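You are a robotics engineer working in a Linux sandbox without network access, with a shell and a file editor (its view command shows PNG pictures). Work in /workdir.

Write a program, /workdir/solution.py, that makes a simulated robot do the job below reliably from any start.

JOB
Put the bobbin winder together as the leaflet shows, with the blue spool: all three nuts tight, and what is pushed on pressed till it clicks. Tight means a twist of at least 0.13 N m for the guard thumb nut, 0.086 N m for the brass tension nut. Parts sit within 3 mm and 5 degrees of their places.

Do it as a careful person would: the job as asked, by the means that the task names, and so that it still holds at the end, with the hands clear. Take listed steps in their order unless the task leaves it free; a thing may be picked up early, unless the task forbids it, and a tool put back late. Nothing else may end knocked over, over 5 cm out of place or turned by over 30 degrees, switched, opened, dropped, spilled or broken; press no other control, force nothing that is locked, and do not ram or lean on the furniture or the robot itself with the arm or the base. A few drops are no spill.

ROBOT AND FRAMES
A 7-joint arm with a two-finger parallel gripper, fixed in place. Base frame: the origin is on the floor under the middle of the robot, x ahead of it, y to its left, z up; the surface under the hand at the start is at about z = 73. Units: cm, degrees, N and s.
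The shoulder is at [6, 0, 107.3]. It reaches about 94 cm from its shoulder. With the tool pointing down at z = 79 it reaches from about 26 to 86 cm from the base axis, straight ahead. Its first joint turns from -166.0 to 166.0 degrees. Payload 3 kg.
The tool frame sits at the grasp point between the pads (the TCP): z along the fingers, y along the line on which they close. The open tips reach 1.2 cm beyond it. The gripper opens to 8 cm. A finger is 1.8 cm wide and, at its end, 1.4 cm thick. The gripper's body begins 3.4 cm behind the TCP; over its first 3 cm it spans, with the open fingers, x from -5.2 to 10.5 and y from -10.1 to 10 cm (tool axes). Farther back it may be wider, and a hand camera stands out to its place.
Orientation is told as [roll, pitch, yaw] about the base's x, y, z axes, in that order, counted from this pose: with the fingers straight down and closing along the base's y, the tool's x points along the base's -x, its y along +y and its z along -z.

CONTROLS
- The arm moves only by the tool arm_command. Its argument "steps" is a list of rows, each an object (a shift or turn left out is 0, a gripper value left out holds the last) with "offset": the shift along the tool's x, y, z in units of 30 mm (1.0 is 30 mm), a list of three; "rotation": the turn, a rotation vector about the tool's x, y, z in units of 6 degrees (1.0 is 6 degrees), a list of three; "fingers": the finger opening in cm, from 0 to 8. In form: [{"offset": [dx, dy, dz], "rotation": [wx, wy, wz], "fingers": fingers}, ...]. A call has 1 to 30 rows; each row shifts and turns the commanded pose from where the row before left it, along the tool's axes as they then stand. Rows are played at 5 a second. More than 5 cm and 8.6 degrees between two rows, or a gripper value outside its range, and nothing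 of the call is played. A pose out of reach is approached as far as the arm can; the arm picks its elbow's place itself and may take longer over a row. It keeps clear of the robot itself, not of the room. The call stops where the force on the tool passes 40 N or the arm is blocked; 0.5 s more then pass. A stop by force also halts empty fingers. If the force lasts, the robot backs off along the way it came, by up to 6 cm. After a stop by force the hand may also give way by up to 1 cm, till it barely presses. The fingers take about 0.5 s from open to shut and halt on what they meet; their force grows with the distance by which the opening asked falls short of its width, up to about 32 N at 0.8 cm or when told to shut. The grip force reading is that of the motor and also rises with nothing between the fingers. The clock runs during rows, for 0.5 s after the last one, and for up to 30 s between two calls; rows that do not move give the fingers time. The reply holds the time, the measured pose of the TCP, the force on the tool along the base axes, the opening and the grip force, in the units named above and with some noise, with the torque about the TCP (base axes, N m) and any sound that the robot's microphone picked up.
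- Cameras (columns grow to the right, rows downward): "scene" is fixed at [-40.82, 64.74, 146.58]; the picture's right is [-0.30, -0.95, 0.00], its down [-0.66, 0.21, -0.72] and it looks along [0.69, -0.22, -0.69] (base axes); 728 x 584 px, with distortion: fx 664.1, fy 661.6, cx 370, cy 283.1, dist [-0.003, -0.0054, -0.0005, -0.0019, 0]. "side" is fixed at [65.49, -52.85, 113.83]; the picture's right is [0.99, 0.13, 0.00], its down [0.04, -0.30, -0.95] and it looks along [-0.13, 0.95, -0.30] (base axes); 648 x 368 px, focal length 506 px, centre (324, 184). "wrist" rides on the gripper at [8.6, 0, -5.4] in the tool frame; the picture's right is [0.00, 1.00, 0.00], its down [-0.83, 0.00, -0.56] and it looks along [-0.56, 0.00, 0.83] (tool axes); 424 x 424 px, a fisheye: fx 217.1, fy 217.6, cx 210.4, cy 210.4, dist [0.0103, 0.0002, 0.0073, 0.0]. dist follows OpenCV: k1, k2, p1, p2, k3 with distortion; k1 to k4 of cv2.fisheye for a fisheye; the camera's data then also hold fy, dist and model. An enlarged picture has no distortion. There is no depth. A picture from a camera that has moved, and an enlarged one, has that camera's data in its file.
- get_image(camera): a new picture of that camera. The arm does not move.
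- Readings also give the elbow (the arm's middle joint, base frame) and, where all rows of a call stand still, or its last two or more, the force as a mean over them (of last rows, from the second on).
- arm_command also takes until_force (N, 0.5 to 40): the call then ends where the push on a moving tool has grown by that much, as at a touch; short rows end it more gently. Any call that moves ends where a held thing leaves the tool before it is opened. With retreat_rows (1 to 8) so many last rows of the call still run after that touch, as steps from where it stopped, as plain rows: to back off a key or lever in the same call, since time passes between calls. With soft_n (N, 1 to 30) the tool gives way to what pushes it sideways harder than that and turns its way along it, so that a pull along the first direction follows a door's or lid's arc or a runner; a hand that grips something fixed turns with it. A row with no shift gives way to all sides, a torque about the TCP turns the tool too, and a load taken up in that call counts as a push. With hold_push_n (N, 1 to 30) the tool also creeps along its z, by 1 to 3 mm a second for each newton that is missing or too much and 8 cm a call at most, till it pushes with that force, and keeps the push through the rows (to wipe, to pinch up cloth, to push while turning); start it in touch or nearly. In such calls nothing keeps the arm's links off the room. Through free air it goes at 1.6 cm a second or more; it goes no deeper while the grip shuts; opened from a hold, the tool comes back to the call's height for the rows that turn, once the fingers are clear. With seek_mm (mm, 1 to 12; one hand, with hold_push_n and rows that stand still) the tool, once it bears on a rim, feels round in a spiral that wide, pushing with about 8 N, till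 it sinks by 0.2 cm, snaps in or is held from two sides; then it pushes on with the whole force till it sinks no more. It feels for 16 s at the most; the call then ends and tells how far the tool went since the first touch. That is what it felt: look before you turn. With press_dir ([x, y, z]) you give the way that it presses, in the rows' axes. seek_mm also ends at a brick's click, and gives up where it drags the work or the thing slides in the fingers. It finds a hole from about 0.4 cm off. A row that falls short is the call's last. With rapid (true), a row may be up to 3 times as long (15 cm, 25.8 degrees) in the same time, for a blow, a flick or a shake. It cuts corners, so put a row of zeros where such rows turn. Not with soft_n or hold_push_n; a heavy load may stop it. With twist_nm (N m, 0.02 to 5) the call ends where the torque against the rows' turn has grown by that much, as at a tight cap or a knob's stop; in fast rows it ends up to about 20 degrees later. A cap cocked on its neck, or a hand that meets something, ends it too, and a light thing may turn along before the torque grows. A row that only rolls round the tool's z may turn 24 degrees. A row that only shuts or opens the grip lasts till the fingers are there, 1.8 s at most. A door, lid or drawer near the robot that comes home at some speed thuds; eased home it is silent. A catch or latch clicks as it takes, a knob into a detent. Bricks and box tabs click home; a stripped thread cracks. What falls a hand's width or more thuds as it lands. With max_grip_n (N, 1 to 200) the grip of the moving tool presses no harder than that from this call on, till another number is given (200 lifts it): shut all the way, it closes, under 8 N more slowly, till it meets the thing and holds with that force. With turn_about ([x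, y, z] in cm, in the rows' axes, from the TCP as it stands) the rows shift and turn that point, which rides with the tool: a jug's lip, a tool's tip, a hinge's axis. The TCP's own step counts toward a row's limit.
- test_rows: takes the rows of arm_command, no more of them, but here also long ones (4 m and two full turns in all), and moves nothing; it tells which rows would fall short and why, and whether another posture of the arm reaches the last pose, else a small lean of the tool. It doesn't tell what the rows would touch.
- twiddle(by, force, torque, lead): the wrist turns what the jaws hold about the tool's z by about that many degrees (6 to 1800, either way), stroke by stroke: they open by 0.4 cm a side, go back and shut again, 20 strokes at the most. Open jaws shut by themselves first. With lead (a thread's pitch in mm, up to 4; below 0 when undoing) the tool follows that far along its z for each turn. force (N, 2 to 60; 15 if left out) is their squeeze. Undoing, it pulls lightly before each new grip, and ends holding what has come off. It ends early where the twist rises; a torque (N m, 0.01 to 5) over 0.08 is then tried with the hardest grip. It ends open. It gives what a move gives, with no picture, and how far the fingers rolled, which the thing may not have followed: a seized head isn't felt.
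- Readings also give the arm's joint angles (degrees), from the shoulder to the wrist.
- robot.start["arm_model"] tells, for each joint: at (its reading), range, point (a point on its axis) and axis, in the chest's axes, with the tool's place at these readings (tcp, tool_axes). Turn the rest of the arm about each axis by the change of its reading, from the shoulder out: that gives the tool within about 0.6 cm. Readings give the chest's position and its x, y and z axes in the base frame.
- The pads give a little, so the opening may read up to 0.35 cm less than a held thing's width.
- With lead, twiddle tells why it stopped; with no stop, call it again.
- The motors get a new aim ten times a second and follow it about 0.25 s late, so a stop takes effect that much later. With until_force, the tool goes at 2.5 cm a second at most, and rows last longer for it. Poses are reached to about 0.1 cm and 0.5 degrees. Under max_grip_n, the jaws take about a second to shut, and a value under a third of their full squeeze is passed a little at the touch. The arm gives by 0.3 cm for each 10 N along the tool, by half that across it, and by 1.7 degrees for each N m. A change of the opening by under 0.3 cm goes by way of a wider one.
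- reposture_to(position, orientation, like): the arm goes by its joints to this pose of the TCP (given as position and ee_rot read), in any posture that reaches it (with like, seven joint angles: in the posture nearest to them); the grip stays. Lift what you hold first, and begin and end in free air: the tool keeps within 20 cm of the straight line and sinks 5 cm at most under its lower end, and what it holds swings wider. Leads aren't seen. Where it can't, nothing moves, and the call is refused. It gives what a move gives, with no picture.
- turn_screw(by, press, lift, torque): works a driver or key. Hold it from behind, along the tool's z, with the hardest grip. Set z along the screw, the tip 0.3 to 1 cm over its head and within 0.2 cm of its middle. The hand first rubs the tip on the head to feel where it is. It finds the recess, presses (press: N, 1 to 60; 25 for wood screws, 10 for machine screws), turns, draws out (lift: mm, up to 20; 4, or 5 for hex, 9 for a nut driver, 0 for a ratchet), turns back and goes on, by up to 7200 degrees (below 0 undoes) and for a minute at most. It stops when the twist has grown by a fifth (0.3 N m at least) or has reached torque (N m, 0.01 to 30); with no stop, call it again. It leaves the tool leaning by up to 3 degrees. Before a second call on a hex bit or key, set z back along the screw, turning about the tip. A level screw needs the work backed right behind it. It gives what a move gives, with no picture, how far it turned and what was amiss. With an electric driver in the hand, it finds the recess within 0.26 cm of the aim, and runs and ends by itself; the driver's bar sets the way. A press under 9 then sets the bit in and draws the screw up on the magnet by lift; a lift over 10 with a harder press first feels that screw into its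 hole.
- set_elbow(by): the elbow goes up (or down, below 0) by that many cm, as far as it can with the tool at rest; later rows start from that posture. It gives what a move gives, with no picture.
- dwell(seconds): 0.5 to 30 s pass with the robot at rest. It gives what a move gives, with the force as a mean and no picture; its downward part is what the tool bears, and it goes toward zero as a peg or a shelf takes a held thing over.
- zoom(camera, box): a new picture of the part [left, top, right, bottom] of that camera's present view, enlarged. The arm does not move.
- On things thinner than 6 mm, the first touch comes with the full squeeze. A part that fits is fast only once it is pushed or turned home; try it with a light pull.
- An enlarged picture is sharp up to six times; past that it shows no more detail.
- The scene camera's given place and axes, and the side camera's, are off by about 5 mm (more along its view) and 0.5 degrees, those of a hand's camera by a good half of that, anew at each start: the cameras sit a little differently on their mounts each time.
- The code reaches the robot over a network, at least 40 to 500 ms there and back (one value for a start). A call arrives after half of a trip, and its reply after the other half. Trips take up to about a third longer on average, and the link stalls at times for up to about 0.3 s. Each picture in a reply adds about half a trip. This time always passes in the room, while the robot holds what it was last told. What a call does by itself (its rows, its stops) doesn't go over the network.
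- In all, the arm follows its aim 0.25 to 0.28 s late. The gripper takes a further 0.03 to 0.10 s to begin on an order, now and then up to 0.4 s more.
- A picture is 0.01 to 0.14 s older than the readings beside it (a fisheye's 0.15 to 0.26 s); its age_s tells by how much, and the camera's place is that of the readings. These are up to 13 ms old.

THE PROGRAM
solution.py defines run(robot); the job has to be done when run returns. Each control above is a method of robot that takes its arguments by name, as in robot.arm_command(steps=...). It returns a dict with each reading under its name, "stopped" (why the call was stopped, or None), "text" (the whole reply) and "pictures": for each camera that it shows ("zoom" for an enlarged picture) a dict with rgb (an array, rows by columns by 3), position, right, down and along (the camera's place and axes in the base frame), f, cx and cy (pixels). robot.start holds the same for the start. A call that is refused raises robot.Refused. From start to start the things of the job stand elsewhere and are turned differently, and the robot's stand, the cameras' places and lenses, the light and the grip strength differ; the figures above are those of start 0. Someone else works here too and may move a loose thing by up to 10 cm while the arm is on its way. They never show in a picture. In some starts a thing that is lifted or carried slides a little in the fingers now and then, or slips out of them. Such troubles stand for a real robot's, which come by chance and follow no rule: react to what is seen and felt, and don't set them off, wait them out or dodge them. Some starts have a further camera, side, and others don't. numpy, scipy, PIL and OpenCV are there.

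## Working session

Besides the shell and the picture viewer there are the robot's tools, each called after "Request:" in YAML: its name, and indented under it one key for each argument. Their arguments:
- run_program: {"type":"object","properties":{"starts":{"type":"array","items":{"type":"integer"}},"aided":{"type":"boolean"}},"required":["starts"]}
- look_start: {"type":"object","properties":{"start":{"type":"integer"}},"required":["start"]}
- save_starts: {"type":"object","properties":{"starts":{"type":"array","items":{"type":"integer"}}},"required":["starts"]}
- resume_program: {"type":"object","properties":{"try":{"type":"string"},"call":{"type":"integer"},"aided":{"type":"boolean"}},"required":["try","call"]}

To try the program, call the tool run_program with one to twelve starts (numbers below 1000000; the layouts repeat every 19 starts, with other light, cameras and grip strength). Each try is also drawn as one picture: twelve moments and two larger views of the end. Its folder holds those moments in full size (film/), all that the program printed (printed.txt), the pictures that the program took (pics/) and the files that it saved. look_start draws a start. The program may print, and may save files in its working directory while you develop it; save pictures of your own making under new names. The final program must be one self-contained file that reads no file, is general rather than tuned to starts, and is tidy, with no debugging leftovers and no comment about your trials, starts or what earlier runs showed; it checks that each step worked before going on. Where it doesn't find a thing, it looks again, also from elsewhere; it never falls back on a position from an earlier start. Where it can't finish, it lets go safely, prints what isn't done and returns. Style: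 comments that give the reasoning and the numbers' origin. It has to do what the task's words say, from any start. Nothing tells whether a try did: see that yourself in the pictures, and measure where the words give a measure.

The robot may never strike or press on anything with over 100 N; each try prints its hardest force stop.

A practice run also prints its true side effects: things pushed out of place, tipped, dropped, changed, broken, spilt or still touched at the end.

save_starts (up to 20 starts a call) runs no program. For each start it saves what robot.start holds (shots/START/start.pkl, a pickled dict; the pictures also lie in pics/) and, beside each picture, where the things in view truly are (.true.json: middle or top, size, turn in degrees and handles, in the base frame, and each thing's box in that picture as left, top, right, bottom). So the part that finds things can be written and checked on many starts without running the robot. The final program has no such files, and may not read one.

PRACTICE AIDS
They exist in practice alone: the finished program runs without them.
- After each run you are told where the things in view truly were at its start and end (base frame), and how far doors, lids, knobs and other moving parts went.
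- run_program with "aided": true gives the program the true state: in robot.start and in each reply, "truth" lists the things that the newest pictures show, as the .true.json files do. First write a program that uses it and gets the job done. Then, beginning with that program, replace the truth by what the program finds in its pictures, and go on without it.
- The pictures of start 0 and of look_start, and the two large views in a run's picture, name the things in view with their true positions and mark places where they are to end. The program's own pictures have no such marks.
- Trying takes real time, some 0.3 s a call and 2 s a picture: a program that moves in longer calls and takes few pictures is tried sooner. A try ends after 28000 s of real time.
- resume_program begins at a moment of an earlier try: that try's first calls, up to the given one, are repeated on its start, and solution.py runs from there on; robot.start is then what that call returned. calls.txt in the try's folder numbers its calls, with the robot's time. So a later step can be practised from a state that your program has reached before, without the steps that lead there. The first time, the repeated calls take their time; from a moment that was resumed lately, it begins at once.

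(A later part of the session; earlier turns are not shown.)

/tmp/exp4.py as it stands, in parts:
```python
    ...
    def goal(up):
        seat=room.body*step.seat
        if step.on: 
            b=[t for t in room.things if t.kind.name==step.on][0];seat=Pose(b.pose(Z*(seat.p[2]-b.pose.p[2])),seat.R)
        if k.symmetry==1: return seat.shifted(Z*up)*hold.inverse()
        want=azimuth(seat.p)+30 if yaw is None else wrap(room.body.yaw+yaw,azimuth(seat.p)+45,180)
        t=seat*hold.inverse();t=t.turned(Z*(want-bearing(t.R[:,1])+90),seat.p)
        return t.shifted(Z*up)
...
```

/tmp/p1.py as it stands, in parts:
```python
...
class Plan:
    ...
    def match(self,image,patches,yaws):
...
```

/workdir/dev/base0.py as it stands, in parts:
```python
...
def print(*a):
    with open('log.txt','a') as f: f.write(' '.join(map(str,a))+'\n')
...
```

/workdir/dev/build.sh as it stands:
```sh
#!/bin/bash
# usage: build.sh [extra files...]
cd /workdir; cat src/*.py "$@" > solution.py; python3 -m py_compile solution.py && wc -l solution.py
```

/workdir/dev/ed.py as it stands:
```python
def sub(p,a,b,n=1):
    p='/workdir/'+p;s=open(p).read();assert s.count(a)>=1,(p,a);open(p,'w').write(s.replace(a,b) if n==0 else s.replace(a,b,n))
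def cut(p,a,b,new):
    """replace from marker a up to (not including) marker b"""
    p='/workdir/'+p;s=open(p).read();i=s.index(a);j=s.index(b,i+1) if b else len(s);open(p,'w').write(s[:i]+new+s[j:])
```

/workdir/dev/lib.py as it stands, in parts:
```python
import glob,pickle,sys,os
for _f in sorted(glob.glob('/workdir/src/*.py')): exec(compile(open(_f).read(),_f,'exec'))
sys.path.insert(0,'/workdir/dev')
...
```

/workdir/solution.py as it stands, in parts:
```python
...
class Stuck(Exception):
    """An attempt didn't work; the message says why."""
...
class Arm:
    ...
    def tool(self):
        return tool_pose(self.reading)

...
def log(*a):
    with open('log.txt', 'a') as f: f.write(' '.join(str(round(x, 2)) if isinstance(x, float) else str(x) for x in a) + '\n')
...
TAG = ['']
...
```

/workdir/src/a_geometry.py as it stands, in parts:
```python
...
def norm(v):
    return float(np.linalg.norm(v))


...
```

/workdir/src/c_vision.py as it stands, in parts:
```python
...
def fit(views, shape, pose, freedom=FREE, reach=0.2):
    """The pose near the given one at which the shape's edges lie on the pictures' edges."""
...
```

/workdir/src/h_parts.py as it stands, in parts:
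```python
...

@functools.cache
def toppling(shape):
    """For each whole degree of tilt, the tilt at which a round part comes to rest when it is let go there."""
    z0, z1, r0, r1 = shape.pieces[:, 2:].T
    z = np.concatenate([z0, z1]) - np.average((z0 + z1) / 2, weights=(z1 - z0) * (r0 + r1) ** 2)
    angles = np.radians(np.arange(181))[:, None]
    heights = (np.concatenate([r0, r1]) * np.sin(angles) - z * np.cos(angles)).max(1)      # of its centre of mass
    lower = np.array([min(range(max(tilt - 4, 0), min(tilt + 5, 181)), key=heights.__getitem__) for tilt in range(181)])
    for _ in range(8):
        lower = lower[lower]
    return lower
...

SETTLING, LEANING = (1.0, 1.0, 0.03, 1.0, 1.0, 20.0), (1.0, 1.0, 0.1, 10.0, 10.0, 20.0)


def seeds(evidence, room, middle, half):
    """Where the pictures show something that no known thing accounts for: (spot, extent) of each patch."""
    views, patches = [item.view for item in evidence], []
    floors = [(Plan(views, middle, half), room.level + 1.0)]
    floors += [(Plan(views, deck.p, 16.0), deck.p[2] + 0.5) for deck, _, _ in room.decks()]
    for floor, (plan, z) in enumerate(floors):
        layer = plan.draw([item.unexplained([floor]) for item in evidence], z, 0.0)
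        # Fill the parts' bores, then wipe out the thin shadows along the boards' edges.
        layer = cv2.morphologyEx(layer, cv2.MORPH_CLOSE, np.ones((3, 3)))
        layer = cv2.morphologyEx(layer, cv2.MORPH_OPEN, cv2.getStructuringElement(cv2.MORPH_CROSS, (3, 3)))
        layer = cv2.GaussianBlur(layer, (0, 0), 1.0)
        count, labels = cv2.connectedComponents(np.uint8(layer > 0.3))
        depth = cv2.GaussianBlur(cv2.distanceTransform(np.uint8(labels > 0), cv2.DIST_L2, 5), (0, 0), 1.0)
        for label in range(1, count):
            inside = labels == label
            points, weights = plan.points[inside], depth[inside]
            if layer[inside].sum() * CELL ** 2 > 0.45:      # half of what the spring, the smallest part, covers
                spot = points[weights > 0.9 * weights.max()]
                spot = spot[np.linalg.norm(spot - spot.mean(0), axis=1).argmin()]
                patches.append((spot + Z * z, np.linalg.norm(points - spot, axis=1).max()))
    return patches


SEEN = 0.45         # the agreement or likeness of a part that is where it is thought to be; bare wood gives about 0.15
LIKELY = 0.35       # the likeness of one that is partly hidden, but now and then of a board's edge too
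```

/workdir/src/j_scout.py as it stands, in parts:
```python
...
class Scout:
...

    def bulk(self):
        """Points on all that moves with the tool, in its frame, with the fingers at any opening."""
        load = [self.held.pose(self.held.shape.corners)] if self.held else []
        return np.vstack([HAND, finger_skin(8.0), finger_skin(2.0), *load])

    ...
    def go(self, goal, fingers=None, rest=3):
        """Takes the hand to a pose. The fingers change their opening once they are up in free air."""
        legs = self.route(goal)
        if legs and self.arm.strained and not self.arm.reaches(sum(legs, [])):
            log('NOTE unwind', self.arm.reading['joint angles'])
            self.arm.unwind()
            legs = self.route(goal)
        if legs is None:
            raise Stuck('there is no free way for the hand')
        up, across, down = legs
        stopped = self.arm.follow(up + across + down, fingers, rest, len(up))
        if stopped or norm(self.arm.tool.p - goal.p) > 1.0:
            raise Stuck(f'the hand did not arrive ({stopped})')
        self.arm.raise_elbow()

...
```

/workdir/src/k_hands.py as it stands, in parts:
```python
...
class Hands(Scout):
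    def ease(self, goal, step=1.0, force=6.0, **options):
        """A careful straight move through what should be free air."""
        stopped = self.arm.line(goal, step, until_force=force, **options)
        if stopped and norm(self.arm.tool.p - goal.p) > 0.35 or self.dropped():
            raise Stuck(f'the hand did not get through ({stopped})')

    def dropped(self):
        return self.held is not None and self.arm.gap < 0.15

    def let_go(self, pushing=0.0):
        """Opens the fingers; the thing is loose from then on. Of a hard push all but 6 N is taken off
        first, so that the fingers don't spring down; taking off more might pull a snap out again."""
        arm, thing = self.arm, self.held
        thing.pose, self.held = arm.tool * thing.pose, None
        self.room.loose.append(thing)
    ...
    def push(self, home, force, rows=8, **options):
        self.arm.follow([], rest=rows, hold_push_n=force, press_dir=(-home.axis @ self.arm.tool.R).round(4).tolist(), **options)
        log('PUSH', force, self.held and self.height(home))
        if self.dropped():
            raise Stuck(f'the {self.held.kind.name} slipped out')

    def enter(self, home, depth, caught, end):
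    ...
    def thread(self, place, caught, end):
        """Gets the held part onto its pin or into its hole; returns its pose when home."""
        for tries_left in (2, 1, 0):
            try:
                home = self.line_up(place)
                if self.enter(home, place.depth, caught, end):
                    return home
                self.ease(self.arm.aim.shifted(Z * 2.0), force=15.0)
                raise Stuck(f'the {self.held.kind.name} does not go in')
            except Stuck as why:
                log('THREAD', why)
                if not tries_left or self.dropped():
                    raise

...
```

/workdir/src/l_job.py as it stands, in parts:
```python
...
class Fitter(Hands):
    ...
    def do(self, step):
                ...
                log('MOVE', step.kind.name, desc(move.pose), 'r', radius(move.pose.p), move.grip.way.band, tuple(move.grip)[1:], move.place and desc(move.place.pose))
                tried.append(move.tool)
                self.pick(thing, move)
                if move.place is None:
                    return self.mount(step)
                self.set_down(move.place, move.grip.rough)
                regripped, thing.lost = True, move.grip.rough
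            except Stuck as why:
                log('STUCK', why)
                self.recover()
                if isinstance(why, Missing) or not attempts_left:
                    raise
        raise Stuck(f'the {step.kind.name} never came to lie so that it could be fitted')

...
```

```bash
cd /workdir; cp -r src dev/old/src_027; cat src/a_geometry.py src/b_shapes.py src/g_search.py
```

```text
import collections
import contextlib
import functools
import itertools

import cv2
import numpy as np
from scipy.optimize import linear_sum_assignment
from scipy.spatial.transform import Rotation

cv2.setNumThreads(1)

# ----------------------------------------------------------------------------------------------
# Geometry. Lengths are in cm and angles in degrees throughout.
# ----------------------------------------------------------------------------------------------

X, Y, Z = np.eye(3)
SHOULDER = np.array([6.0, 0.0, 107.3])
TOOL_DOWN = np.diag([-1.0, 1.0, -1.0])      # the tool's axes at roll = pitch = yaw = 0


def norm(v):
    return float(np.linalg.norm(v))


def unit(v):
    return np.asarray(v, float) / max(norm(v), 1e-12)


def flat(v):
    return np.asarray(v, float) * (1, 1, 0)


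def heading(angle):
    return np.array([np.cos(np.radians(angle)), np.sin(np.radians(angle)), 0.0])


def bearing(v):
    return float(np.degrees(np.arctan2(v[1], v[0])))


def wrap(angle, middle=0.0, period=360.0):
    return (angle - middle + period / 2) % period - period / 2 + middle


def angle_between(a, b):
    return float(np.degrees(np.arccos(np.clip(unit(a) @ unit(b), -1, 1))))


def cross(a, b):
    """np.cross along the last axis, without its overhead."""
    return a[..., [1, 2, 0]] * b[..., [2, 0, 1]] - a[..., [2, 0, 1]] * b[..., [1, 2, 0]]


def turn(vector):
    """The rotation matrix of a rotation vector."""
    return cv2.Rodrigues(np.radians(np.asarray(vector, float)))[0]


def turn_vector(matrix):
    return Rotation.from_matrix(matrix).as_rotvec(degrees=True)


def swing(a, b):
    """The shortest rotation that takes direction a to direction b."""
    axis = cross(unit(a), unit(b))
    if norm(axis) < 1e-9:
        axis = cross(unit(a), X if abs(unit(a)[0]) < 0.9 else Y)
    return turn(unit(axis) * angle_between(a, b))


def azimuth(point):
    """The direction in which a point lies from the shoulder."""
    return bearing(point - SHOULDER)


def radius(point):
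    return norm(flat(point - SHOULDER))


class Pose:
    """A place p and axes R; pose * pose chains two frames and pose(points) carries points out."""

    def __init__(self, p=(0, 0, 0), R=np.eye(3)):
        self.p, self.R = np.array(p, float), np.array(R, float)

    def __call__(self, points):
        return np.asarray(points, float) @ self.R.T + self.p

    def __mul__(self, other):
        return Pose(self(other.p), self.R @ other.R)

    def local(self, points):
        return (np.asarray(points, float) - self.p) @ self.R

    def inverse(self):
        return Pose(-self.p @ self.R, self.R.T)

    def shifted(self, by):
        return Pose(self.p + by, self.R)

    def turned(self, vector, about=None):
        """This pose turned by a rotation vector (outer axes) about a point, by default its own."""
        about, R = self.p if about is None else about, turn(vector)
        return Pose(about + R @ (self.p - about), R @ self.R)

    @property
    def axis(self):
        return self.R[:, 2]

    @property
    def tilt(self):
        return angle_between(self.axis, Z)

    @property
    def yaw(self):
        return bearing(self.R[:, 0])


def standing(p, yaw=0.0):
    return Pose(p, turn(Z * yaw))


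class Shape:
    """A thing's form in its own frame, z up: round pieces, boxes and the holes in their faces.

    pieces: (x, y, bottom, top, radius at the bottom, radius at the top)
    boxes:  (x, y, bottom, top, half length, half width)
    holes:  (x, y, z, radius, +1 in an upper face or -1 in a lower one)
    loop:   (z, radius, the wire's radius) of a wire ring that stands on the axis, in the xz plane
    """

    def __init__(self, pieces=(), boxes=(), holes=(), loop=None, spacing=0.16):
        self.pieces = np.array(pieces, float).reshape(-1, 6)
        self.boxes = np.array(boxes, float).reshape(-1, 6)
        self.holes = np.array(holes, float).reshape(-1, 5)
        self.bounds, self.wire = self.pieces, None
        if loop:        # it hides next to nothing, but it is in the hand's way like a round piece
            z, r, thickness = loop
            points, tangents = circle(0, 0, 0, r, spacing / 2)
            self.wire = points[:, [0, 2, 1]] + Z * z, tangents[:, [0, 2, 1]], thickness
            self.bounds = np.vstack([self.pieces, (0, 0, z - r - thickness, z + r + thickness, r, r)])
        solids = np.vstack([self.bounds, self.boxes])
        self.bottom, self.top = solids[:, 2].min(), solids[:, 3].max()
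        self.radius = max([np.hypot(x, y) + max(a, b) for x, y, _, _, a, b in self.pieces]
                          + [np.hypot(abs(x) + a, abs(y) + b) for x, y, _, _, a, b in self.boxes])
        self.middle = Z * (self.bottom + self.top) / 2
        self.squat = self.top - self.bottom < 2.8 * self.radius
        self.size = float(np.hypot(self.radius, (self.top - self.bottom) / 2))

        ring = np.array([heading(a) for a in range(0, 360, 18)])
        hulls = [np.vstack([(x, y, z0) + r0 * ring, (x, y, z1) + r1 * ring]) for x, y, z0, z1, r0, r1 in self.pieces]
        hulls += [np.array(list(itertools.product((x - a, x + a), (y - b, y + b), (z0, z1))))
                  for x, y, z0, z1, a, b in self.boxes]
        hulls += [self.wire[0]] if loop else []
        self.corners, self.splits = np.vstack(hulls), np.cumsum([len(hull) for hull in hulls[:-1]], dtype=int)

        rims = {(x, y, z, r) for x, y, z0, z1, r0, r1 in self.pieces for z, r in ((z0, r0), (z1, r1))}
        lines = [(*circle(*rim, spacing), 0) for rim in sorted(rims)]
        lines += [(*circle(x, y, z, r, spacing / 2), side) for x, y, z, r, side in self.holes]
        lines += [(*box_edges(*box, 3 * spacing), 0) for box in self.boxes]
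        self.points = np.vstack([line[0] for line in lines])
        self.tangents = np.vstack([line[1] for line in lines])
        self.sides = np.concatenate([np.full(len(line[0]), line[2]) for line in lines])

        # The flanks' outlines depend on the eye, so only their heights and radii are laid out here.
        flanks = []
        for x, y, z0, z1, r0, r1 in self.pieces:
            count = int((z1 - z0) / spacing)
            flanks += [(x, y, z0 + s * (z1 - z0), r0 + s * (r1 - r0), (r1 - r0) / (z1 - z0), side)
                       for s in (np.arange(count) + 0.5) / max(count, 1) for side in (-1, 1)]
        self.flanks = np.array(flanks).reshape(-1, 6)

    def edges(self, eye):
        """Points and tangents of the lines that an eye (in this frame) sees."""
        x, y, z, r, slope, side = self.flanks.T
        dx, dy = eye[0] - x, eye[1] - y
        grazing = (r + slope * (eye[2] - z)) / np.maximum(np.hypot(dx, dy), 1e-6)
        a = np.arctan2(dy, dx) + side * np.arccos(np.clip(grazing, -1, 1))
        outline = np.stack([x + r * np.cos(a), y + r * np.sin(a), z], 1)
        along = np.stack([slope * np.cos(a), slope * np.sin(a), np.ones_like(a)], 1)
        keep = np.abs(grazing) < 1
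        facing = self.sides * (eye[2] - self.points[:, 2]) >= 0
        points = np.vstack([self.points[facing], outline[keep]])
        tangents = np.vstack([self.tangents[facing], along[keep]])
        if self.wire:
            middle, along, thickness = self.wire
            aside = cross(along, eye - middle)
            aside *= thickness / np.linalg.norm(aside, axis=1, keepdims=True)
            points, tangents = np.vstack([points, middle + aside, middle - aside]), np.vstack([tangents, along, along])
        seen = ~self.hides(points, eye)
        return points[seen], tangents[seen]

    def hides(self, points, eye, grow=-0.012):
        """Which points this shape hides from the eye; shrunk a little, it spares its own surface."""
        ray = eye - points
        ray = np.where(np.abs(ray) < 1e-9, 1e-9, ray)
        hidden = np.zeros(len(points), bool)

        def slab(k, low, high):
            a, b = (low - points[:, k:k + 1]) / ray[:, k:k + 1], (high - points[:, k:k + 1]) / ray[:, k:k + 1]
            return np.minimum(a, b), np.maximum(a, b)

        if len(self.pieces):
            x, y, z0, z1, r0, r1 = self.pieces.T
            enter, leave = slab(2, z0 - grow / 4, z1 + grow / 4)
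            enter, leave = np.maximum(enter, 0), np.minimum(leave, 1)
            dx, dy, u, v = points[:, :1] - x, points[:, 1:2] - y, ray[:, :1], ray[:, 1:2]
            t = np.clip(-(dx * u + dy * v) / (u * u + v * v), enter, leave)
            r = r0 + (r1 - r0) * np.clip((points[:, 2:] + t * ray[:, 2:] - z0) / (z1 - z0), 0, 1)
            hidden |= ((enter < leave) & (np.hypot(dx + t * u, dy + t * v) < r + grow)).any(1)
        if len(self.boxes):
            x, y, z0, z1, a, b = self.boxes.T
            spans = [slab(0, x - a - grow, x + a + grow), slab(1, y - b - grow, y + b + grow),
                     slab(2, z0 - grow, z1 + grow)]
            enter = np.maximum(np.max([s[0] for s in spans], 0), 0)
            hidden |= (enter < np.minimum(np.min([s[1] for s in spans], 0), 1)).any(1)
        return hidden

    def distance(self, points):
        """How far points (in this frame) are outside the shape; below 0 inside it."""
        px, py, pz = (points[..., k, None] for k in range(3))
        nearest = np.full(points.shape[:-1], np.inf)
        if len(self.bounds):
            x, y, z0, z1, r0, r1 = self.bounds.T
            out = [np.hypot(px - x, py - y) - np.maximum(r0, r1), np.maximum(z0 - pz, pz - z1)]
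            nearest = np.minimum(nearest, corner_distance(out).min(-1))
        if len(self.boxes):
            x, y, z0, z1, a, b = self.boxes.T
            out = [np.abs(px - x) - a, np.abs(py - y) - b, np.maximum(z0 - pz, pz - z1)]
            nearest = np.minimum(nearest, corner_distance(out).min(-1))
        return nearest

    def lowest(self, pose):
        """The height of the shape's lowest point at a pose."""
        return float(pose(np.vstack([self.corners, self.points[self.sides != 0]]))[:, 2].min())


def corner_distance(outside):
    """The distance from a solid, given how far a point is outside each of its square faces."""
    worst = np.maximum.reduce(outside)
    return np.where(worst > 0, np.sqrt(sum(np.maximum(d, 0) ** 2 for d in outside)), worst)


def circle(x, y, z, r, spacing):
    a = np.linspace(0, 2 * np.pi, max(10, int(2 * np.pi * r / spacing)), endpoint=False)
    return (np.stack([x + r * np.cos(a), y + r * np.sin(a), np.full_like(a, z)], 1),
            np.stack([-np.sin(a), np.cos(a), np.zeros_like(a)], 1))


def box_edges(x, y, z0, z1, a, b, spacing):
    middle, half = np.array([x, y, (z0 + z1) / 2]), np.array([a, b, (z1 - z0) / 2])
    points, tangents = [], []
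    for k, s, t in itertools.product(range(3), (-1, 1), (-1, 1)):
        count = max(1, int(2 * half[k] / spacing))
        edge = np.tile(np.roll([0.0, s, t], k), (count, 1))
        edge[:, k] = (2 * np.arange(count) + 1) / count - 1
        points.append(middle + edge * half)
        tangents.append(np.tile(np.eye(3)[k], (count, 1)))
    return np.vstack(points), np.vstack(tangents)


def lathe(*steps, at=(0.0, 0.0), start=0.0):
    """Round pieces stacked on each other; a step is (top, radius) or (top, radius, top radius)."""
    tops = [start] + [step[0] for step in steps]
    return [(*at, bottom, step[0], step[1], step[-1]) for bottom, step in zip(tops, steps)]


def bore(r, bottom, top):
    return [(0, 0, top, r, 1), (0, 0, bottom, r, -1)]


# ----------------------------------------------------------------------------------------------
# Finding the table, the boards, the leaflet and the body.
# ----------------------------------------------------------------------------------------------

CELL = 0.3


def table_tint(views):
    """Wood is warmer than the floor, the leaflet and the body, and the table is the paler two thirds of it."""
    tint = np.vstack([tints(view.smooth[::6, ::6]).reshape(-1, 2) for view in views])
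    split = tint[:, 0].mean()
    for _ in range(10):
        split = (np.median(tint[tint[:, 0] > split, 0]) + np.median(tint[tint[:, 0] <= split, 0])) / 2
    wood = tint[tint[:, 0] > split]
    return np.median(wood[wood[:, 0] < np.percentile(wood[:, 0], 67)], axis=0)


class Plan:
    """The pictures laid out as a map, seen from above."""

    def __init__(self, views, middle, half):
        ticks = np.arange(-half, half + CELL / 2, CELL)
        self.views = views
        self.points = np.stack([*np.meshgrid(middle[0] + ticks, middle[1] + ticks), np.zeros((len(ticks),) * 2)], -1)

    def draw(self, layers, z, unseen):
        """The mean of one layer for each view, on the plane at height z; NaN in a layer counts as not seen."""
        total, count = np.zeros((2, *self.points.shape[:2]), np.float32)
        for view, layer in zip(self.views, layers):
            uv = view.project(self.points + Z * z).astype(np.float32)
            values = cv2.remap(layer, uv, None, cv2.INTER_LINEAR)
            seen = view.inside(uv) & ~np.isnan(values)
            total[seen] += values[seen]
            count += seen
        return np.where(count > 0, total / np.maximum(count, 1), np.float32(unseen))

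    def rectangle(self, image, size, yaws, allowed=True, open_back=False):
        """The place of the rectangle with these half sizes that stands out best from its surroundings.
        Its weakest side counts as much as all of them, so a long edge or a corner won't do."""
        count = len(image)
        a, b = (round(half / CELL) for half in size)
        strip = round(0.9 / CELL)
        best = -np.inf, None
        for yaw in yaws:
            matrix = cv2.getRotationMatrix2D(((count - 1) / 2,) * 2, float(yaw), 1)
            turned = cv2.warpAffine(image, matrix, (count, count), borderValue=0.5)
            sides = []
            for axis, half, box in ((1, a, (2 * strip + 1, 2 * b + 1)), (0, b, (2 * a + 1, 2 * strip + 1))):
                mean = cv2.blur(turned, box)
                sides += [np.roll(mean, -side * (half - strip), axis) - np.roll(mean, -side * (half + strip), axis)
                          for side in (-1, 1)]
            sides = sides[:3] if open_back else sides
            score = (sum(sides) / len(sides) + np.minimum.reduce(sides)) / 2
            score = cv2.warpAffine(score, matrix, (count, count), flags=cv2.WARP_INVERSE_MAP) * allowed
            cell = np.unravel_index(score.argmax(), score.shape)
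            best = max(best, (score[cell], standing(self.points[cell], yaw)), key=lambda found: found[0])
        return best[1]


def within(pose, size, points, margin=0.0):
    """Which points lie over a rectangle with these half sizes, grown by a margin."""
    return (np.abs(pose.local(points)[..., :2]) < np.add(size, margin)).all(-1)


def coolness(view):
    """1 for the floor, the leaflet and the body, whose warmth is 0.2 or more under the table's; 0 for wood."""
    return np.clip(view.tint[..., 0] / -0.2, 0, 1)


def find_furniture(room, views, facing):
    """Places the table, the boards and the leaflet; says whether the pictures bear them all out."""
    plan = Plan(views, flat(SHOULDER) + 55 * heading(facing), 80)
    cool = plan.draw(map(coolness, views), room.level, 0.5)
    room.table = plan.rectangle(1 - cool, TABLE_SIZE, facing - 90 + np.arange(-45, 45), open_back=True)
    on_table = within(room.table, TABLE_SIZE, plan.points, 10.0)

    foot = plan.rectangle(cool, (21.0, 1.2), room.table.yaw + np.arange(-45, 45, 1.5), on_table, open_back=True)
    room.leaflet = Pose(foot((0, -1.2, room.level)), foot.R) * LEAFLET_LEAN

    top = room.level + BOARD_HEIGHT
    warm = plan.draw([np.clip(view.tint[..., 0] / 0.12, 0, 1) for view in views], top, 0.5)
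    side = room.table.local(plan.points)[..., 0]
    room.boards = [plan.rectangle(warm, BOARD_SIZE, room.table.yaw + np.arange(-30, 30, 1.5), on_table & half)
                   .shifted(Z * top) for half in (side < 0, side > 0)]
    return fit_furniture(room, views, 0.7)


def fit_furniture(room, views, reach):
    room.leaflet = fit(views, LEAFLET, room.leaflet.shifted(Z * (room.level - room.leaflet.p[2])), RESTING, reach)
    room.boards = [fit(views, BOARD, board.shifted(Z * (room.level + BOARD_HEIGHT - board.p[2])), RESTING, reach)
                   for board in room.boards]
    return min(agreement(views, shape, pose)[0]
               for shape, pose in [(LEAFLET, room.leaflet), *((BOARD, board) for board in room.boards)]) > 0.3


def find_body(room, views, middle, half, last=()):
    """The body's pose near `middle`, or None. Its fittings tell which end is which. Where it was `last` is tried too."""
    plan = Plan(views, middle, half)
    top = room.level + BODY_HEIGHT
    allowed = within(room.table, TABLE_SIZE, plan.points) & ~room.under_leaflet(plan.points)
    case = plan.rectangle(plan.draw(map(coolness, views), top, 0.5), BODY_SIZE, np.arange(0, 180, 2), allowed)
    starts = [case.shifted(Z * top).turned(Z * way) for way in (0, 180)]
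    starts += [pose.turned(Z * by) for pose in last for by in (0, -4, 4)]
    winder = room.winder()
    poses = [fit(views, winder, fit(views, BODY, start, RESTING, 0.6), RESTING, 0.3) for start in starts]
    marks = [agreement(views, winder, pose)[0] for pose in poses]
    return poses[int(np.argmax(marks))] if max(marks) > 0.35 else None
```

```bash
cd /workdir; cat src/c_vision.py
```

```text
# ----------------------------------------------------------------------------------------------
# Fitting shapes to the edges in the wrist camera's pictures.
# ----------------------------------------------------------------------------------------------

class Lens:
    """The wrist camera on its mount. `error` is how it truly sits, relative to its given place."""

    def __init__(self, picture, tool):
        self.data = {key: picture[key] for key in ('f', 'fy', 'cx', 'cy', 'dist')}
        self.side = picture['rgb'].shape[0]
        self.given = tool.inverse() * camera_pose(picture)
        self.error = Pose()
        self.wood = np.zeros(2, np.float32)     # the table's tint under this camera's colour cast

    @property
    def mount(self):
        return self.given * self.error

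    def box(self, point, half):
        """The zoom box that shows `half` cm round a point given in the camera's frame."""
        angle = np.degrees(np.arcsin(min(half / norm(point), 0.7)))
        rim = np.array([turn(axis * angle) @ point for axis in (-Y, X, Y, -X)])
        rim = rim[:, :2] / np.maximum(rim[:, 2:], 1.0)
        c = self.data
        matrix = np.array([[c['f'], 0, c['cx']], [0, c['fy'], c['cy']], [0, 0, 1]])
        uv = cv2.fisheye.distortPoints(rim[None], matrix, np.asarray(c['dist'], float))[0]
        low = np.clip(np.round([uv[0, 0], uv[1, 1]]), 0, self.side - 24)
        high = np.clip(np.round([uv[2, 0], uv[3, 1]]), low + 24, self.side)
        return [int(v) for v in (*low, *high)]


def camera_pose(picture):
    axes = np.stack([picture['right'], picture['down'], picture['along']], 1)
    u, _, v = np.linalg.svd(axes)
    return Pose(picture['position'], u @ v)


class View:
    """An enlarged wrist picture, which has no distortion, and where it was taken from."""

    def __init__(self, picture, lens, gap):
        self.rgb, self.lens, self.gap = picture['rgb'], lens, gap
        self.f, self.centre = picture['f'], np.array([picture['cx'], picture['cy']])
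        self.given = camera_pose(picture)
        self.tool = self.given * lens.given.inverse()
        self.blockers = []          # (shape, pose) of what is known to stand in the way
        self._placed = None, None

    @property
    def camera(self):
        if self._placed[0] is not self.lens.error:
            self._placed = self.lens.error, self.given * self.lens.error
        return self._placed[1]

    def smooth(self):
        return cv2.GaussianBlur(self.rgb.astype(np.float32), (0, 0), 0.7)

    def tint(self):
        return tints(self.smooth) - self.lens.wood

    def shade(self):
        return self.shade_over(off_wood(self.tint) < 0.08)

    def shade_over(self, ground):
        """The log of each pixel's brightness over that of the ground within 2.5 cm, given the ground's pixels."""
        level, ground = np.log(self.smooth.mean(2) + DARK), np.float32(ground)
        size = (int(self.scale(self.on_plane(np.array(level.shape) / 2, TABLE)) * 2.5) * 2 + 1,) * 2
        usual = (level * ground).sum() / max(ground.sum(), 1.0)
        return level - (cv2.blur(level * ground, size) + 0.01 * usual) / (cv2.blur(ground, size) + 0.01)

    def foreign(self):
        """From 0 to 1, how plainly each pixel shows something other than wood."""
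        return strangeness(off_wood(self.tint), self.shade)

    def foreign_to(self, face):
        """The same for a face of one colour, given the pixels that show it or something on it."""
        off = np.linalg.norm(self.tint - np.median(self.tint[face], axis=0), axis=-1)
        level = self.smooth.mean(2) + DARK
        plain = face & (off < 0.08) & (np.abs(np.log(level / np.median(level[face]))) < 0.5)
        return strangeness(off, self.shade_over(plain))

    def project(self, points):
        q = self.camera.local(points)
        return self.centre + self.f * q[..., :2] / np.maximum(q[..., 2:], 0.1)

    def rays(self, uv):
        q = (np.asarray(uv, float) - self.centre) / self.f
        return np.concatenate([q, np.ones_like(q[..., :1])], -1) @ self.camera.R.T

    def on_plane(self, uv, z):
        rays, eye = self.rays(uv), self.camera.p
        return eye + rays * (z - eye[2]) / np.minimum(rays[..., 2:], -1e-3)

    def scale(self, point):
        """Pixels to the cm at a point."""
        return self.f / max(self.camera.local(point)[2], 0.1)

    def inside(self, uv, margin=2):
        return ((uv >= margin) & (uv <= np.array(self.rgb.shape[1::-1]) - 1 - margin)).all(-1)

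    def blocked(self, points):
        """Which points the fingers or a known thing hide."""
        eye, hidden = self.camera.p, np.zeros(len(points), bool)
        if not len(points):
            return hidden
        middle = points.mean(0)
        ray, spread = eye - middle, np.linalg.norm(points - middle, axis=1).max()
        for shape, pose in [(finger_shape(self.gap), self.tool), *self.blockers]:
            to = pose(shape.middle) - middle
            if norm(to - ray * min(max(to @ ray / (ray @ ray), 0.0), 1.0)) < spread + shape.size:
                hidden |= shape.hides(pose.local(points), pose.local(eye), -0.03)
        return hidden

    def silhouette(self, shape, pose, corner=(0, 0), size=None, zoom=1.0):
        """The mask of the pixels that a shape covers, in the whole picture or in a scaled window of it."""
        mask = np.zeros(size or self.rgb.shape[:2], np.uint8)
        uv = np.clip((self.project(pose(shape.corners)) - corner + 0.5) * zoom - 0.5, -2000, 2000)
        for hull in np.split(np.int32(uv * 16), shape.splits):
            cv2.fillConvexPoly(mask, cv2.convexHull(hull), 1, shift=4)
        return mask

    def colours(self, uv):
        uv = np.asarray(uv, np.float32).reshape(len(uv), -1, 2)
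        return cv2.remap(self.smooth, uv, None, cv2.INTER_LINEAR, borderMode=cv2.BORDER_REPLICATE)

    def outline(self, shape, pose):
        """The shape's visible edge points: in space, in the picture, and their normals there."""
        points, tangents = shape.edges(pose.local(self.camera.p))
        points, tangents = pose(points), tangents @ pose.R.T
        uv = self.project(points)
        along = self.project(points + 0.01 * tangents) - uv
        length = np.linalg.norm(along, axis=1)
        # A line that points at the camera has no direction in the picture.
        keep = self.inside(uv) & (length > 0.002 * self.scale(pose.p))
        keep[keep] = ~self.blocked(points[keep])
        normals = along[keep][:, ::-1] * (1, -1) / length[keep, None]
        return points[keep], uv[keep], normals

    def edge_offsets(self, uv, normals, reach):
        """For each point, the offset along its normal to the likeliest edge, and that edge's
        strength from 0 to 1."""
        steps = np.arange(-int(np.ceil(reach)) - 2, int(np.ceil(reach)) + 3)
        line = uv[:, None] + steps[:, None] * normals[:, None]
        aside = 1.5 * normals[:, None, ::-1] * (1, -1)
        profile = (self.colours(line - aside) + self.colours(line) + self.colours(line + aside)) / 3
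        slope = (profile[:, 2:] - profile[:, :-2]) / 2 / (profile.mean(1, keepdims=True) + DARK)
        contrast = np.linalg.norm(slope @ CONTRAST.T, axis=2)
        before, here, after = contrast[:, :-2], contrast[:, 1:-1], contrast[:, 2:]
        strength = here ** 2 / (here ** 2 + FAINT ** 2) * ((here >= before) & (here > after))
        liking = np.sqrt(here) * strength * np.exp(-0.5 * (steps[2:-2] / reach) ** 2 * 2)
        rows, best = np.arange(len(uv)), liking.argmax(1)
        a, b, c = before[rows, best], here[rows, best], after[rows, best]
        return steps[2:-2][best] + np.clip((a - c) / (2 * (a - 2 * b + c) - 1e-9), -0.5, 0.5), strength[rows, best]


DARK = 10.0         # grey levels added before dividing by brightness, so that grain in the dark isn't an edge
FAINT = 0.015       # the relative change per pixel of an edge that counts half; wood grain stays below it
# Brightness and two colour differences; colour counts double because shadows hardly change it.
CONTRAST = np.array([[0.33, 0.34, 0.33], [1.4, -1.4, 0.0], [0.0, -1.2, 1.2]], np.float32)


def tints(rgb):
    """Log ratios of red to blue (warmth) and of both to green (purple); shadows leave them alone."""
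    r, g, b = np.moveaxis(np.log(rgb + DARK / 2), -1, 0)
    return np.stack([r - b, r + b - 2 * g], -1)


BOARD_TINT = np.array([0.2, -0.07], np.float32)     # the boards' darkest grain, counted from the table's tint


def off_wood(tint):
    """How far tints are from the range between the table's and the boards'."""
    along = np.clip(tint @ BOARD_TINT / (BOARD_TINT @ BOARD_TINT), 0, 1)
    return np.linalg.norm(tint - along[..., None] * BOARD_TINT, axis=-1)


def strangeness(off_tint, shade):
    """Polished steel mirrors the ground's tint, but is much darker or brighter than a shadow or the grain makes it."""
    return np.clip(np.maximum((off_tint - 0.07) / 0.1, (np.abs(shade) - 0.22) / 0.2), 0, 1)


def edge_equations(view, shape, pose, reach):
    """One equation for each edge point: gradient . shift of the point = offset, with a weight."""
    points, uv, normals = view.outline(shape, pose)
    if not len(points):
        return np.zeros((0, 3)), np.zeros((0, 3)), np.zeros(0), np.zeros(0)
    offsets, strength = view.edge_offsets(uv, normals, reach)
    camera = view.camera
    q = camera.local(points)
    gradient = np.column_stack([normals, -(normals * q[:, :2]).sum(1) / q[:, 2]]) * view.f / q[:, 2:]
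    return points, gradient @ camera.R.T, offsets, strength


def robust_step(jacobian, offsets, strength, scale, stiffness, pull):
    """Least squares that shrugs off stray edges; `stiffness` ties the step to `pull`."""
    step = np.zeros(jacobian.shape[1])
    for tolerance in (2 * scale, scale, scale):
        weight = strength / (1 + ((offsets - jacobian @ step) / tolerance) ** 2) ** 2
        weighted = jacobian.T * weight / max(scale, 1.0) ** 2
        step = np.linalg.solve(weighted @ jacobian + np.diag(stiffness), weighted @ offsets + stiffness * pull)
    return step


FREE = (1.0, 1.0, 1.0, 20.0, 20.0, 20.0)        # how far a fit may go: shifts and turns, in base axes
UPRIGHT = (1.0, 1.0, 1.0, 1e-3, 1e-3, 20.0)
RESTING = (1.0, 1.0, 1e-4, 1e-3, 1e-3, 20.0)


def fit(views, shape, pose, freedom=FREE, reach=0.2):
    """The pose near the given one at which the shape's edges lie on the pictures' edges."""
    start, stiffness = pose, 1 / np.square(freedom)
    pixels = reach * max(view.scale(pose.p) for view in views)
    for width in [*np.geomspace(max(pixels, 2.5), 2.5, 5), 2.0]:
        parts = [edge_equations(view, shape, pose, width) for view in views]
        points, gradient, offsets, strength = (np.concatenate(part) for part in zip(*parts))
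        middle = pose(shape.middle)
        jacobian = np.hstack([gradient, np.radians(cross(points - middle, gradient))])
        pull = np.concatenate([start(shape.middle) - middle, turn_vector(start.R @ pose.R.T)])
        step = robust_step(jacobian, offsets, strength, width / 3, stiffness, pull)
        pose = pose.turned(step[3:], middle).shifted(step[:3])
    return pose


def agreement(views, shape, pose):
    """The share of the shape's edges that the pictures bear out, and how many were in sight. An edge
    counts within about a pixel, or within 0.2 mm in a picture that is sharper than the shapes are true."""
    marks = []
    for view in views:
        tolerance = max(1.2, 0.02 * view.scale(pose.p))
        _, _, offsets, strength = edge_equations(view, shape, pose, tolerance / 0.6)
        marks += list(strength * np.exp(-0.5 * (offsets / tolerance) ** 2))
    return float(sum(marks) / max(len(marks), 1)), len(marks)


def calibrate(views, shape, pose, reaches):
    """Fits an upright shape and the camera's error on its mount together. The views have to differ in the
    hand's turn and lean, since only that tells the one from the other. Each finds its edges by a fit of its
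    own, so that those which happen to agree at first can't outvote the others."""
    lens = views[0].lens
    stiffness = 1 / np.square([2, 2, 2, 1e-3, 1e-3, 20, 0.3, 0.3, 0.3, 0.4, 0.4, 0.4])
    for reach in reaches:
        rows = []
        for view in views:
            own = max((fit([view], shape, pose, RESTING, far) for far in (reach, reach / 2)),
                      key=lambda own: agreement([view], shape, own)[0])
            points, gradient, offsets, strength = edge_equations(view, shape, own, 2.0)
            offsets += (gradient * (points - pose(own.local(points)))).sum(1)
            camera, width = view.camera, max(reach * view.scale(pose.p), 2.0)
            jacobian = np.hstack([gradient, np.radians(cross(points - pose.p, gradient)), -gradient @ camera.R,
                                  -np.radians(cross(points - camera.p, gradient)) @ camera.R])
            rows.append((jacobian * 2 / width, offsets * 2 / width, strength))
        pull = np.concatenate([np.zeros(6), -lens.error.p, -turn_vector(lens.error.R)])
        step = robust_step(*(np.concatenate(part) for part in zip(*rows)), 0.7, stiffness, pull)
        pose = pose.turned(step[3:6]).shifted(step[:3])
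        lens.error = lens.error * Pose(step[6:9], turn(step[9:]))
    return pose


def finger_shape(gap, known={}):
    """The two fingers at an opening, in the tool's frame."""
    gap = round(gap, 2)
    if gap not in known:
        # The task's 1.8 cm by 1.4 cm at the end; the thicker part behind it as the side camera shows it.
        steps = [(0.0, 1.45, -0.95, 0.95, 0.9), (1.1, 2.1, -1.7, -0.95, 0.95), (1.3, 2.65, -3.8, -1.7, 1.05)]
        known[gap] = Shape(boxes=[(0, side * (gap + a + b) / 2, z0, z1, half, (b - a) / 2)
                                  for a, b, z0, z1, half in steps for side in (-1, 1)], spacing=1.0)
    return known[gap]
```

```bash
cd /workdir; cat > /tmp/e3.py <<'E'
exec(open('/workdir/dev/ed.py').read())
sub('src/a_geometry.py','import collections\n','''"""Puts the bobbin winder together as its leaflet shows.

Everything is found with the wrist camera, by fitting simple shapes to the edges in enlarged pictures.
The arm first surveys the table and calibrates that camera on the winder's body. Then, for each of
the leaflet's steps, it plans a grip that has room both at the part and at its seat (setting the part
down for a better grip where there is none), measures the part in the fingers and its pin from one
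stance, slides it on with a yielding wrist, presses it till it clicks or screws it tight, and looks
whether it sits. After a failed attempt the part is sought anew and the step is done again.
"""

import collections
''')
sub('src/b_shapes.py','class Shape:','''# ----------------------------------------------------------------------------------------------
# Shapes.
# ----------------------------------------------------------------------------------------------

class Shape:''')
p='src/c_vision.py'
cut(p,'def finger_shape(gap',None,'''@functools.cache
def finger_shape(gap):
    """The two fingers at an opening, in the tool's frame: the task's 1.8 cm by 1.4 cm at the end, and the
    thicker part behind it as the side camera shows it."""
    steps = [(0.0, 1.45, -0.95, 0.95, 0.9), (1.1, 2.1, -1.7, -0.95, 0.95), (1.3, 2.65, -3.8, -1.7, 1.05)]
    return Shape(boxes=[(0, side * (gap + a + b) / 2, z0, z1, half, (b - a) / 2)
                        for a, b, z0, z1, half in steps for side in (-1, 1)], spacing=1.0)


''')
cut(p,'FREE = (1.0','def fit(','''# How far a fit may go: shifts and turns, in base axes.
FREE = (1.0, 1.0, 1.0, 20.0, 20.0, 20.0)
LEANING = (1.0, 1.0, 0.1, 10.0, 10.0, 20.0)
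SETTLING = (1.0, 1.0, 0.03, 1.0, 1.0, 20.0)
RESTING = (1.0, 1.0, 1e-4, 1e-3, 1e-3, 20.0)

SEEN = 0.45         # the agreement or likeness of a part that is where it is thought to be; bare wood gives about 0.15
LIKELY = 0.35       # that of one that is partly hidden, but now and then of a board's edge too


''')
cut(p,'DARK = 10.0','def tints','')
sub(p,'class Lens:','''DARK = 10.0         # grey levels added before dividing by brightness, so that grain in the dark isn't an edge
FAINT = 0.015       # the relative change per pixel of an edge that counts half; wood grain stays below it
# Brightness and two colour differences; colour counts double because shadows hardly change it.
CONTRAST = np.array([[0.33, 0.34, 0.33], [1.4, -1.4, 0.0], [0.0, -1.2, 1.2]], np.float32)


class Lens:''')
p='src/h_parts.py'
cut(p,'SETTLING, LEANING =','def seeds','')
cut(p,'SEEN = 0.45',None,'')
sub('src/l_job.py','''                log('STUCK', why)
''','''                log('STUCK', why)
                print(f'An attempt at the {step.kind.name} failed: {why}.')
''')
sub('src/k_hands.py','''        if stopped and norm(self.arm.tool.p - goal.p) > 0.35 or self.dropped():
            raise''','''        self.check_hold()
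        if stopped and norm(self.arm.tool.p - goal.p) > 0.35:
            raise''')
sub('src/k_hands.py','''    def dropped(self):
        return self.held is not None and self.arm.gap < 0.15

''','')
sub('src/k_hands.py','''        if self.dropped():
            raise Stuck(f'the {self.held.kind.name} slipped out')
''','''        self.check_hold()
''')
sub('src/j_scout.py','''    def bulk(self):''','''    def dropped(self):
        return self.held is not None and self.arm.gap < 0.15

    def check_hold(self):
        if self.dropped():
            raise Stuck(f'the {self.held.kind.name} slipped out')

    def bulk(self):''')
sub('src/j_scout.py','''        if stopped or norm(self.arm.tool.p - goal.p) > 1.0:''','''        self.check_hold()
        if stopped or norm(self.arm.tool.p - goal.p) > 1.0:''')
E
python3 /tmp/e3.py; cat > dev/final.py <<'E'
import glob,re,py_compile
s=''.join(open(f).read() for f in sorted(glob.glob('/workdir/src/*.py')))
s='\n'.join(l for l in s.split('\n') if not re.match(r'\s*(log\(|TAG\[0\] =|save_state\()',l))
s=s.replace("""            except Stuck as why:
                if not tries_left""","""            except Stuck:
                if not tries_left""").rstrip()+'\n'
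open('/workdir/solution.py','w').write(s);py_compile.compile('/workdir/solution.py',doraise=True)
print(len(s.split('\n')),'lines');print([(i+1,len(l)) for i,l in enumerate(s.split('\n')) if len(l)>120])
E
python3 dev/final.py; grep -n "UPRIGHT\|log(\|TAG\|desc(" solution.py; python3 - <<'E'
import ast,collections,builtins
t=ast.parse(open('/workdir/solution.py').read())
names=collections.Counter()
for n in ast.walk(t):
    if isinstance(n,ast.Name) and isinstance(n.ctx,ast.Load): names[n.id]+=1
    if isinstance(n,ast.Attribute) and isinstance(n.ctx,ast.Load): names[n.attr]+=1
defs=set()
for n in ast.walk(t):
    if isinstance(n,(ast.FunctionDef,ast.ClassDef)): defs.add(n.name)
    if isinstance(n,ast.Name) and isinstance(n.ctx,ast.Store): defs.add(n.id)
    if isinstance(n,ast.Attribute) and isinstance(n.ctx,ast.Store): defs.add(n.attr)
    if isinstance(n,ast.arg): defs.add(n.arg)
    if isinstance(n,ast.ExceptHandler) and n.name: defs.add(n.name)
print('unused',[d for d in defs if not names[d] and not d.startswith('_')])
print('undefined',{n.id for n in ast.walk(t) if isinstance(n,ast.Name) and n.id not in defs and not hasattr(builtins,n.id)})
E
```

```text
2592 lines
[(773, 123), (1027, 121), (1059, 122), (1177, 121), (1353, 123), (1365, 129), (1393, 122), (1478, 125), (1539, 123), (1574, 121), (1632, 124), (1646, 127), (1658, 126), (1669, 125), (1731, 122), (1822, 123), (1903, 140), (1927, 124), (1978, 124), (2001, 124), (2108, 123), (2115, 121), (2121, 122), (2250, 128), (2366, 122), (2445, 128), (2459, 128), (2526, 126), (2532, 128)]
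361:        level, ground = np.log(self.smooth.mean(2) + DARK), np.float32(ground)
375:        plain = face & (off < 0.08) & (np.abs(np.log(level / np.median(level[face]))) < 0.5)
454:    r, g, b = np.moveaxis(np.log(rgb + DARK / 2), -1, 0)
unused []
undefined {'contextlib', 'itertools', 'collections', 'cv2', 'Rotation', 'functools', 'np', 'linear_sum_assignment'}
```

```bash
cd /workdir; dev/build.sh dev/hooks.py; rm -rf dev/old/src_028; cp -r src dev/old/src_028; df -h /workdir | tail -1; du -sh runs
```

```text
2675 solution.py
/dev/vda        252G  7.2G   74G   9% /
5.7G	runs
```

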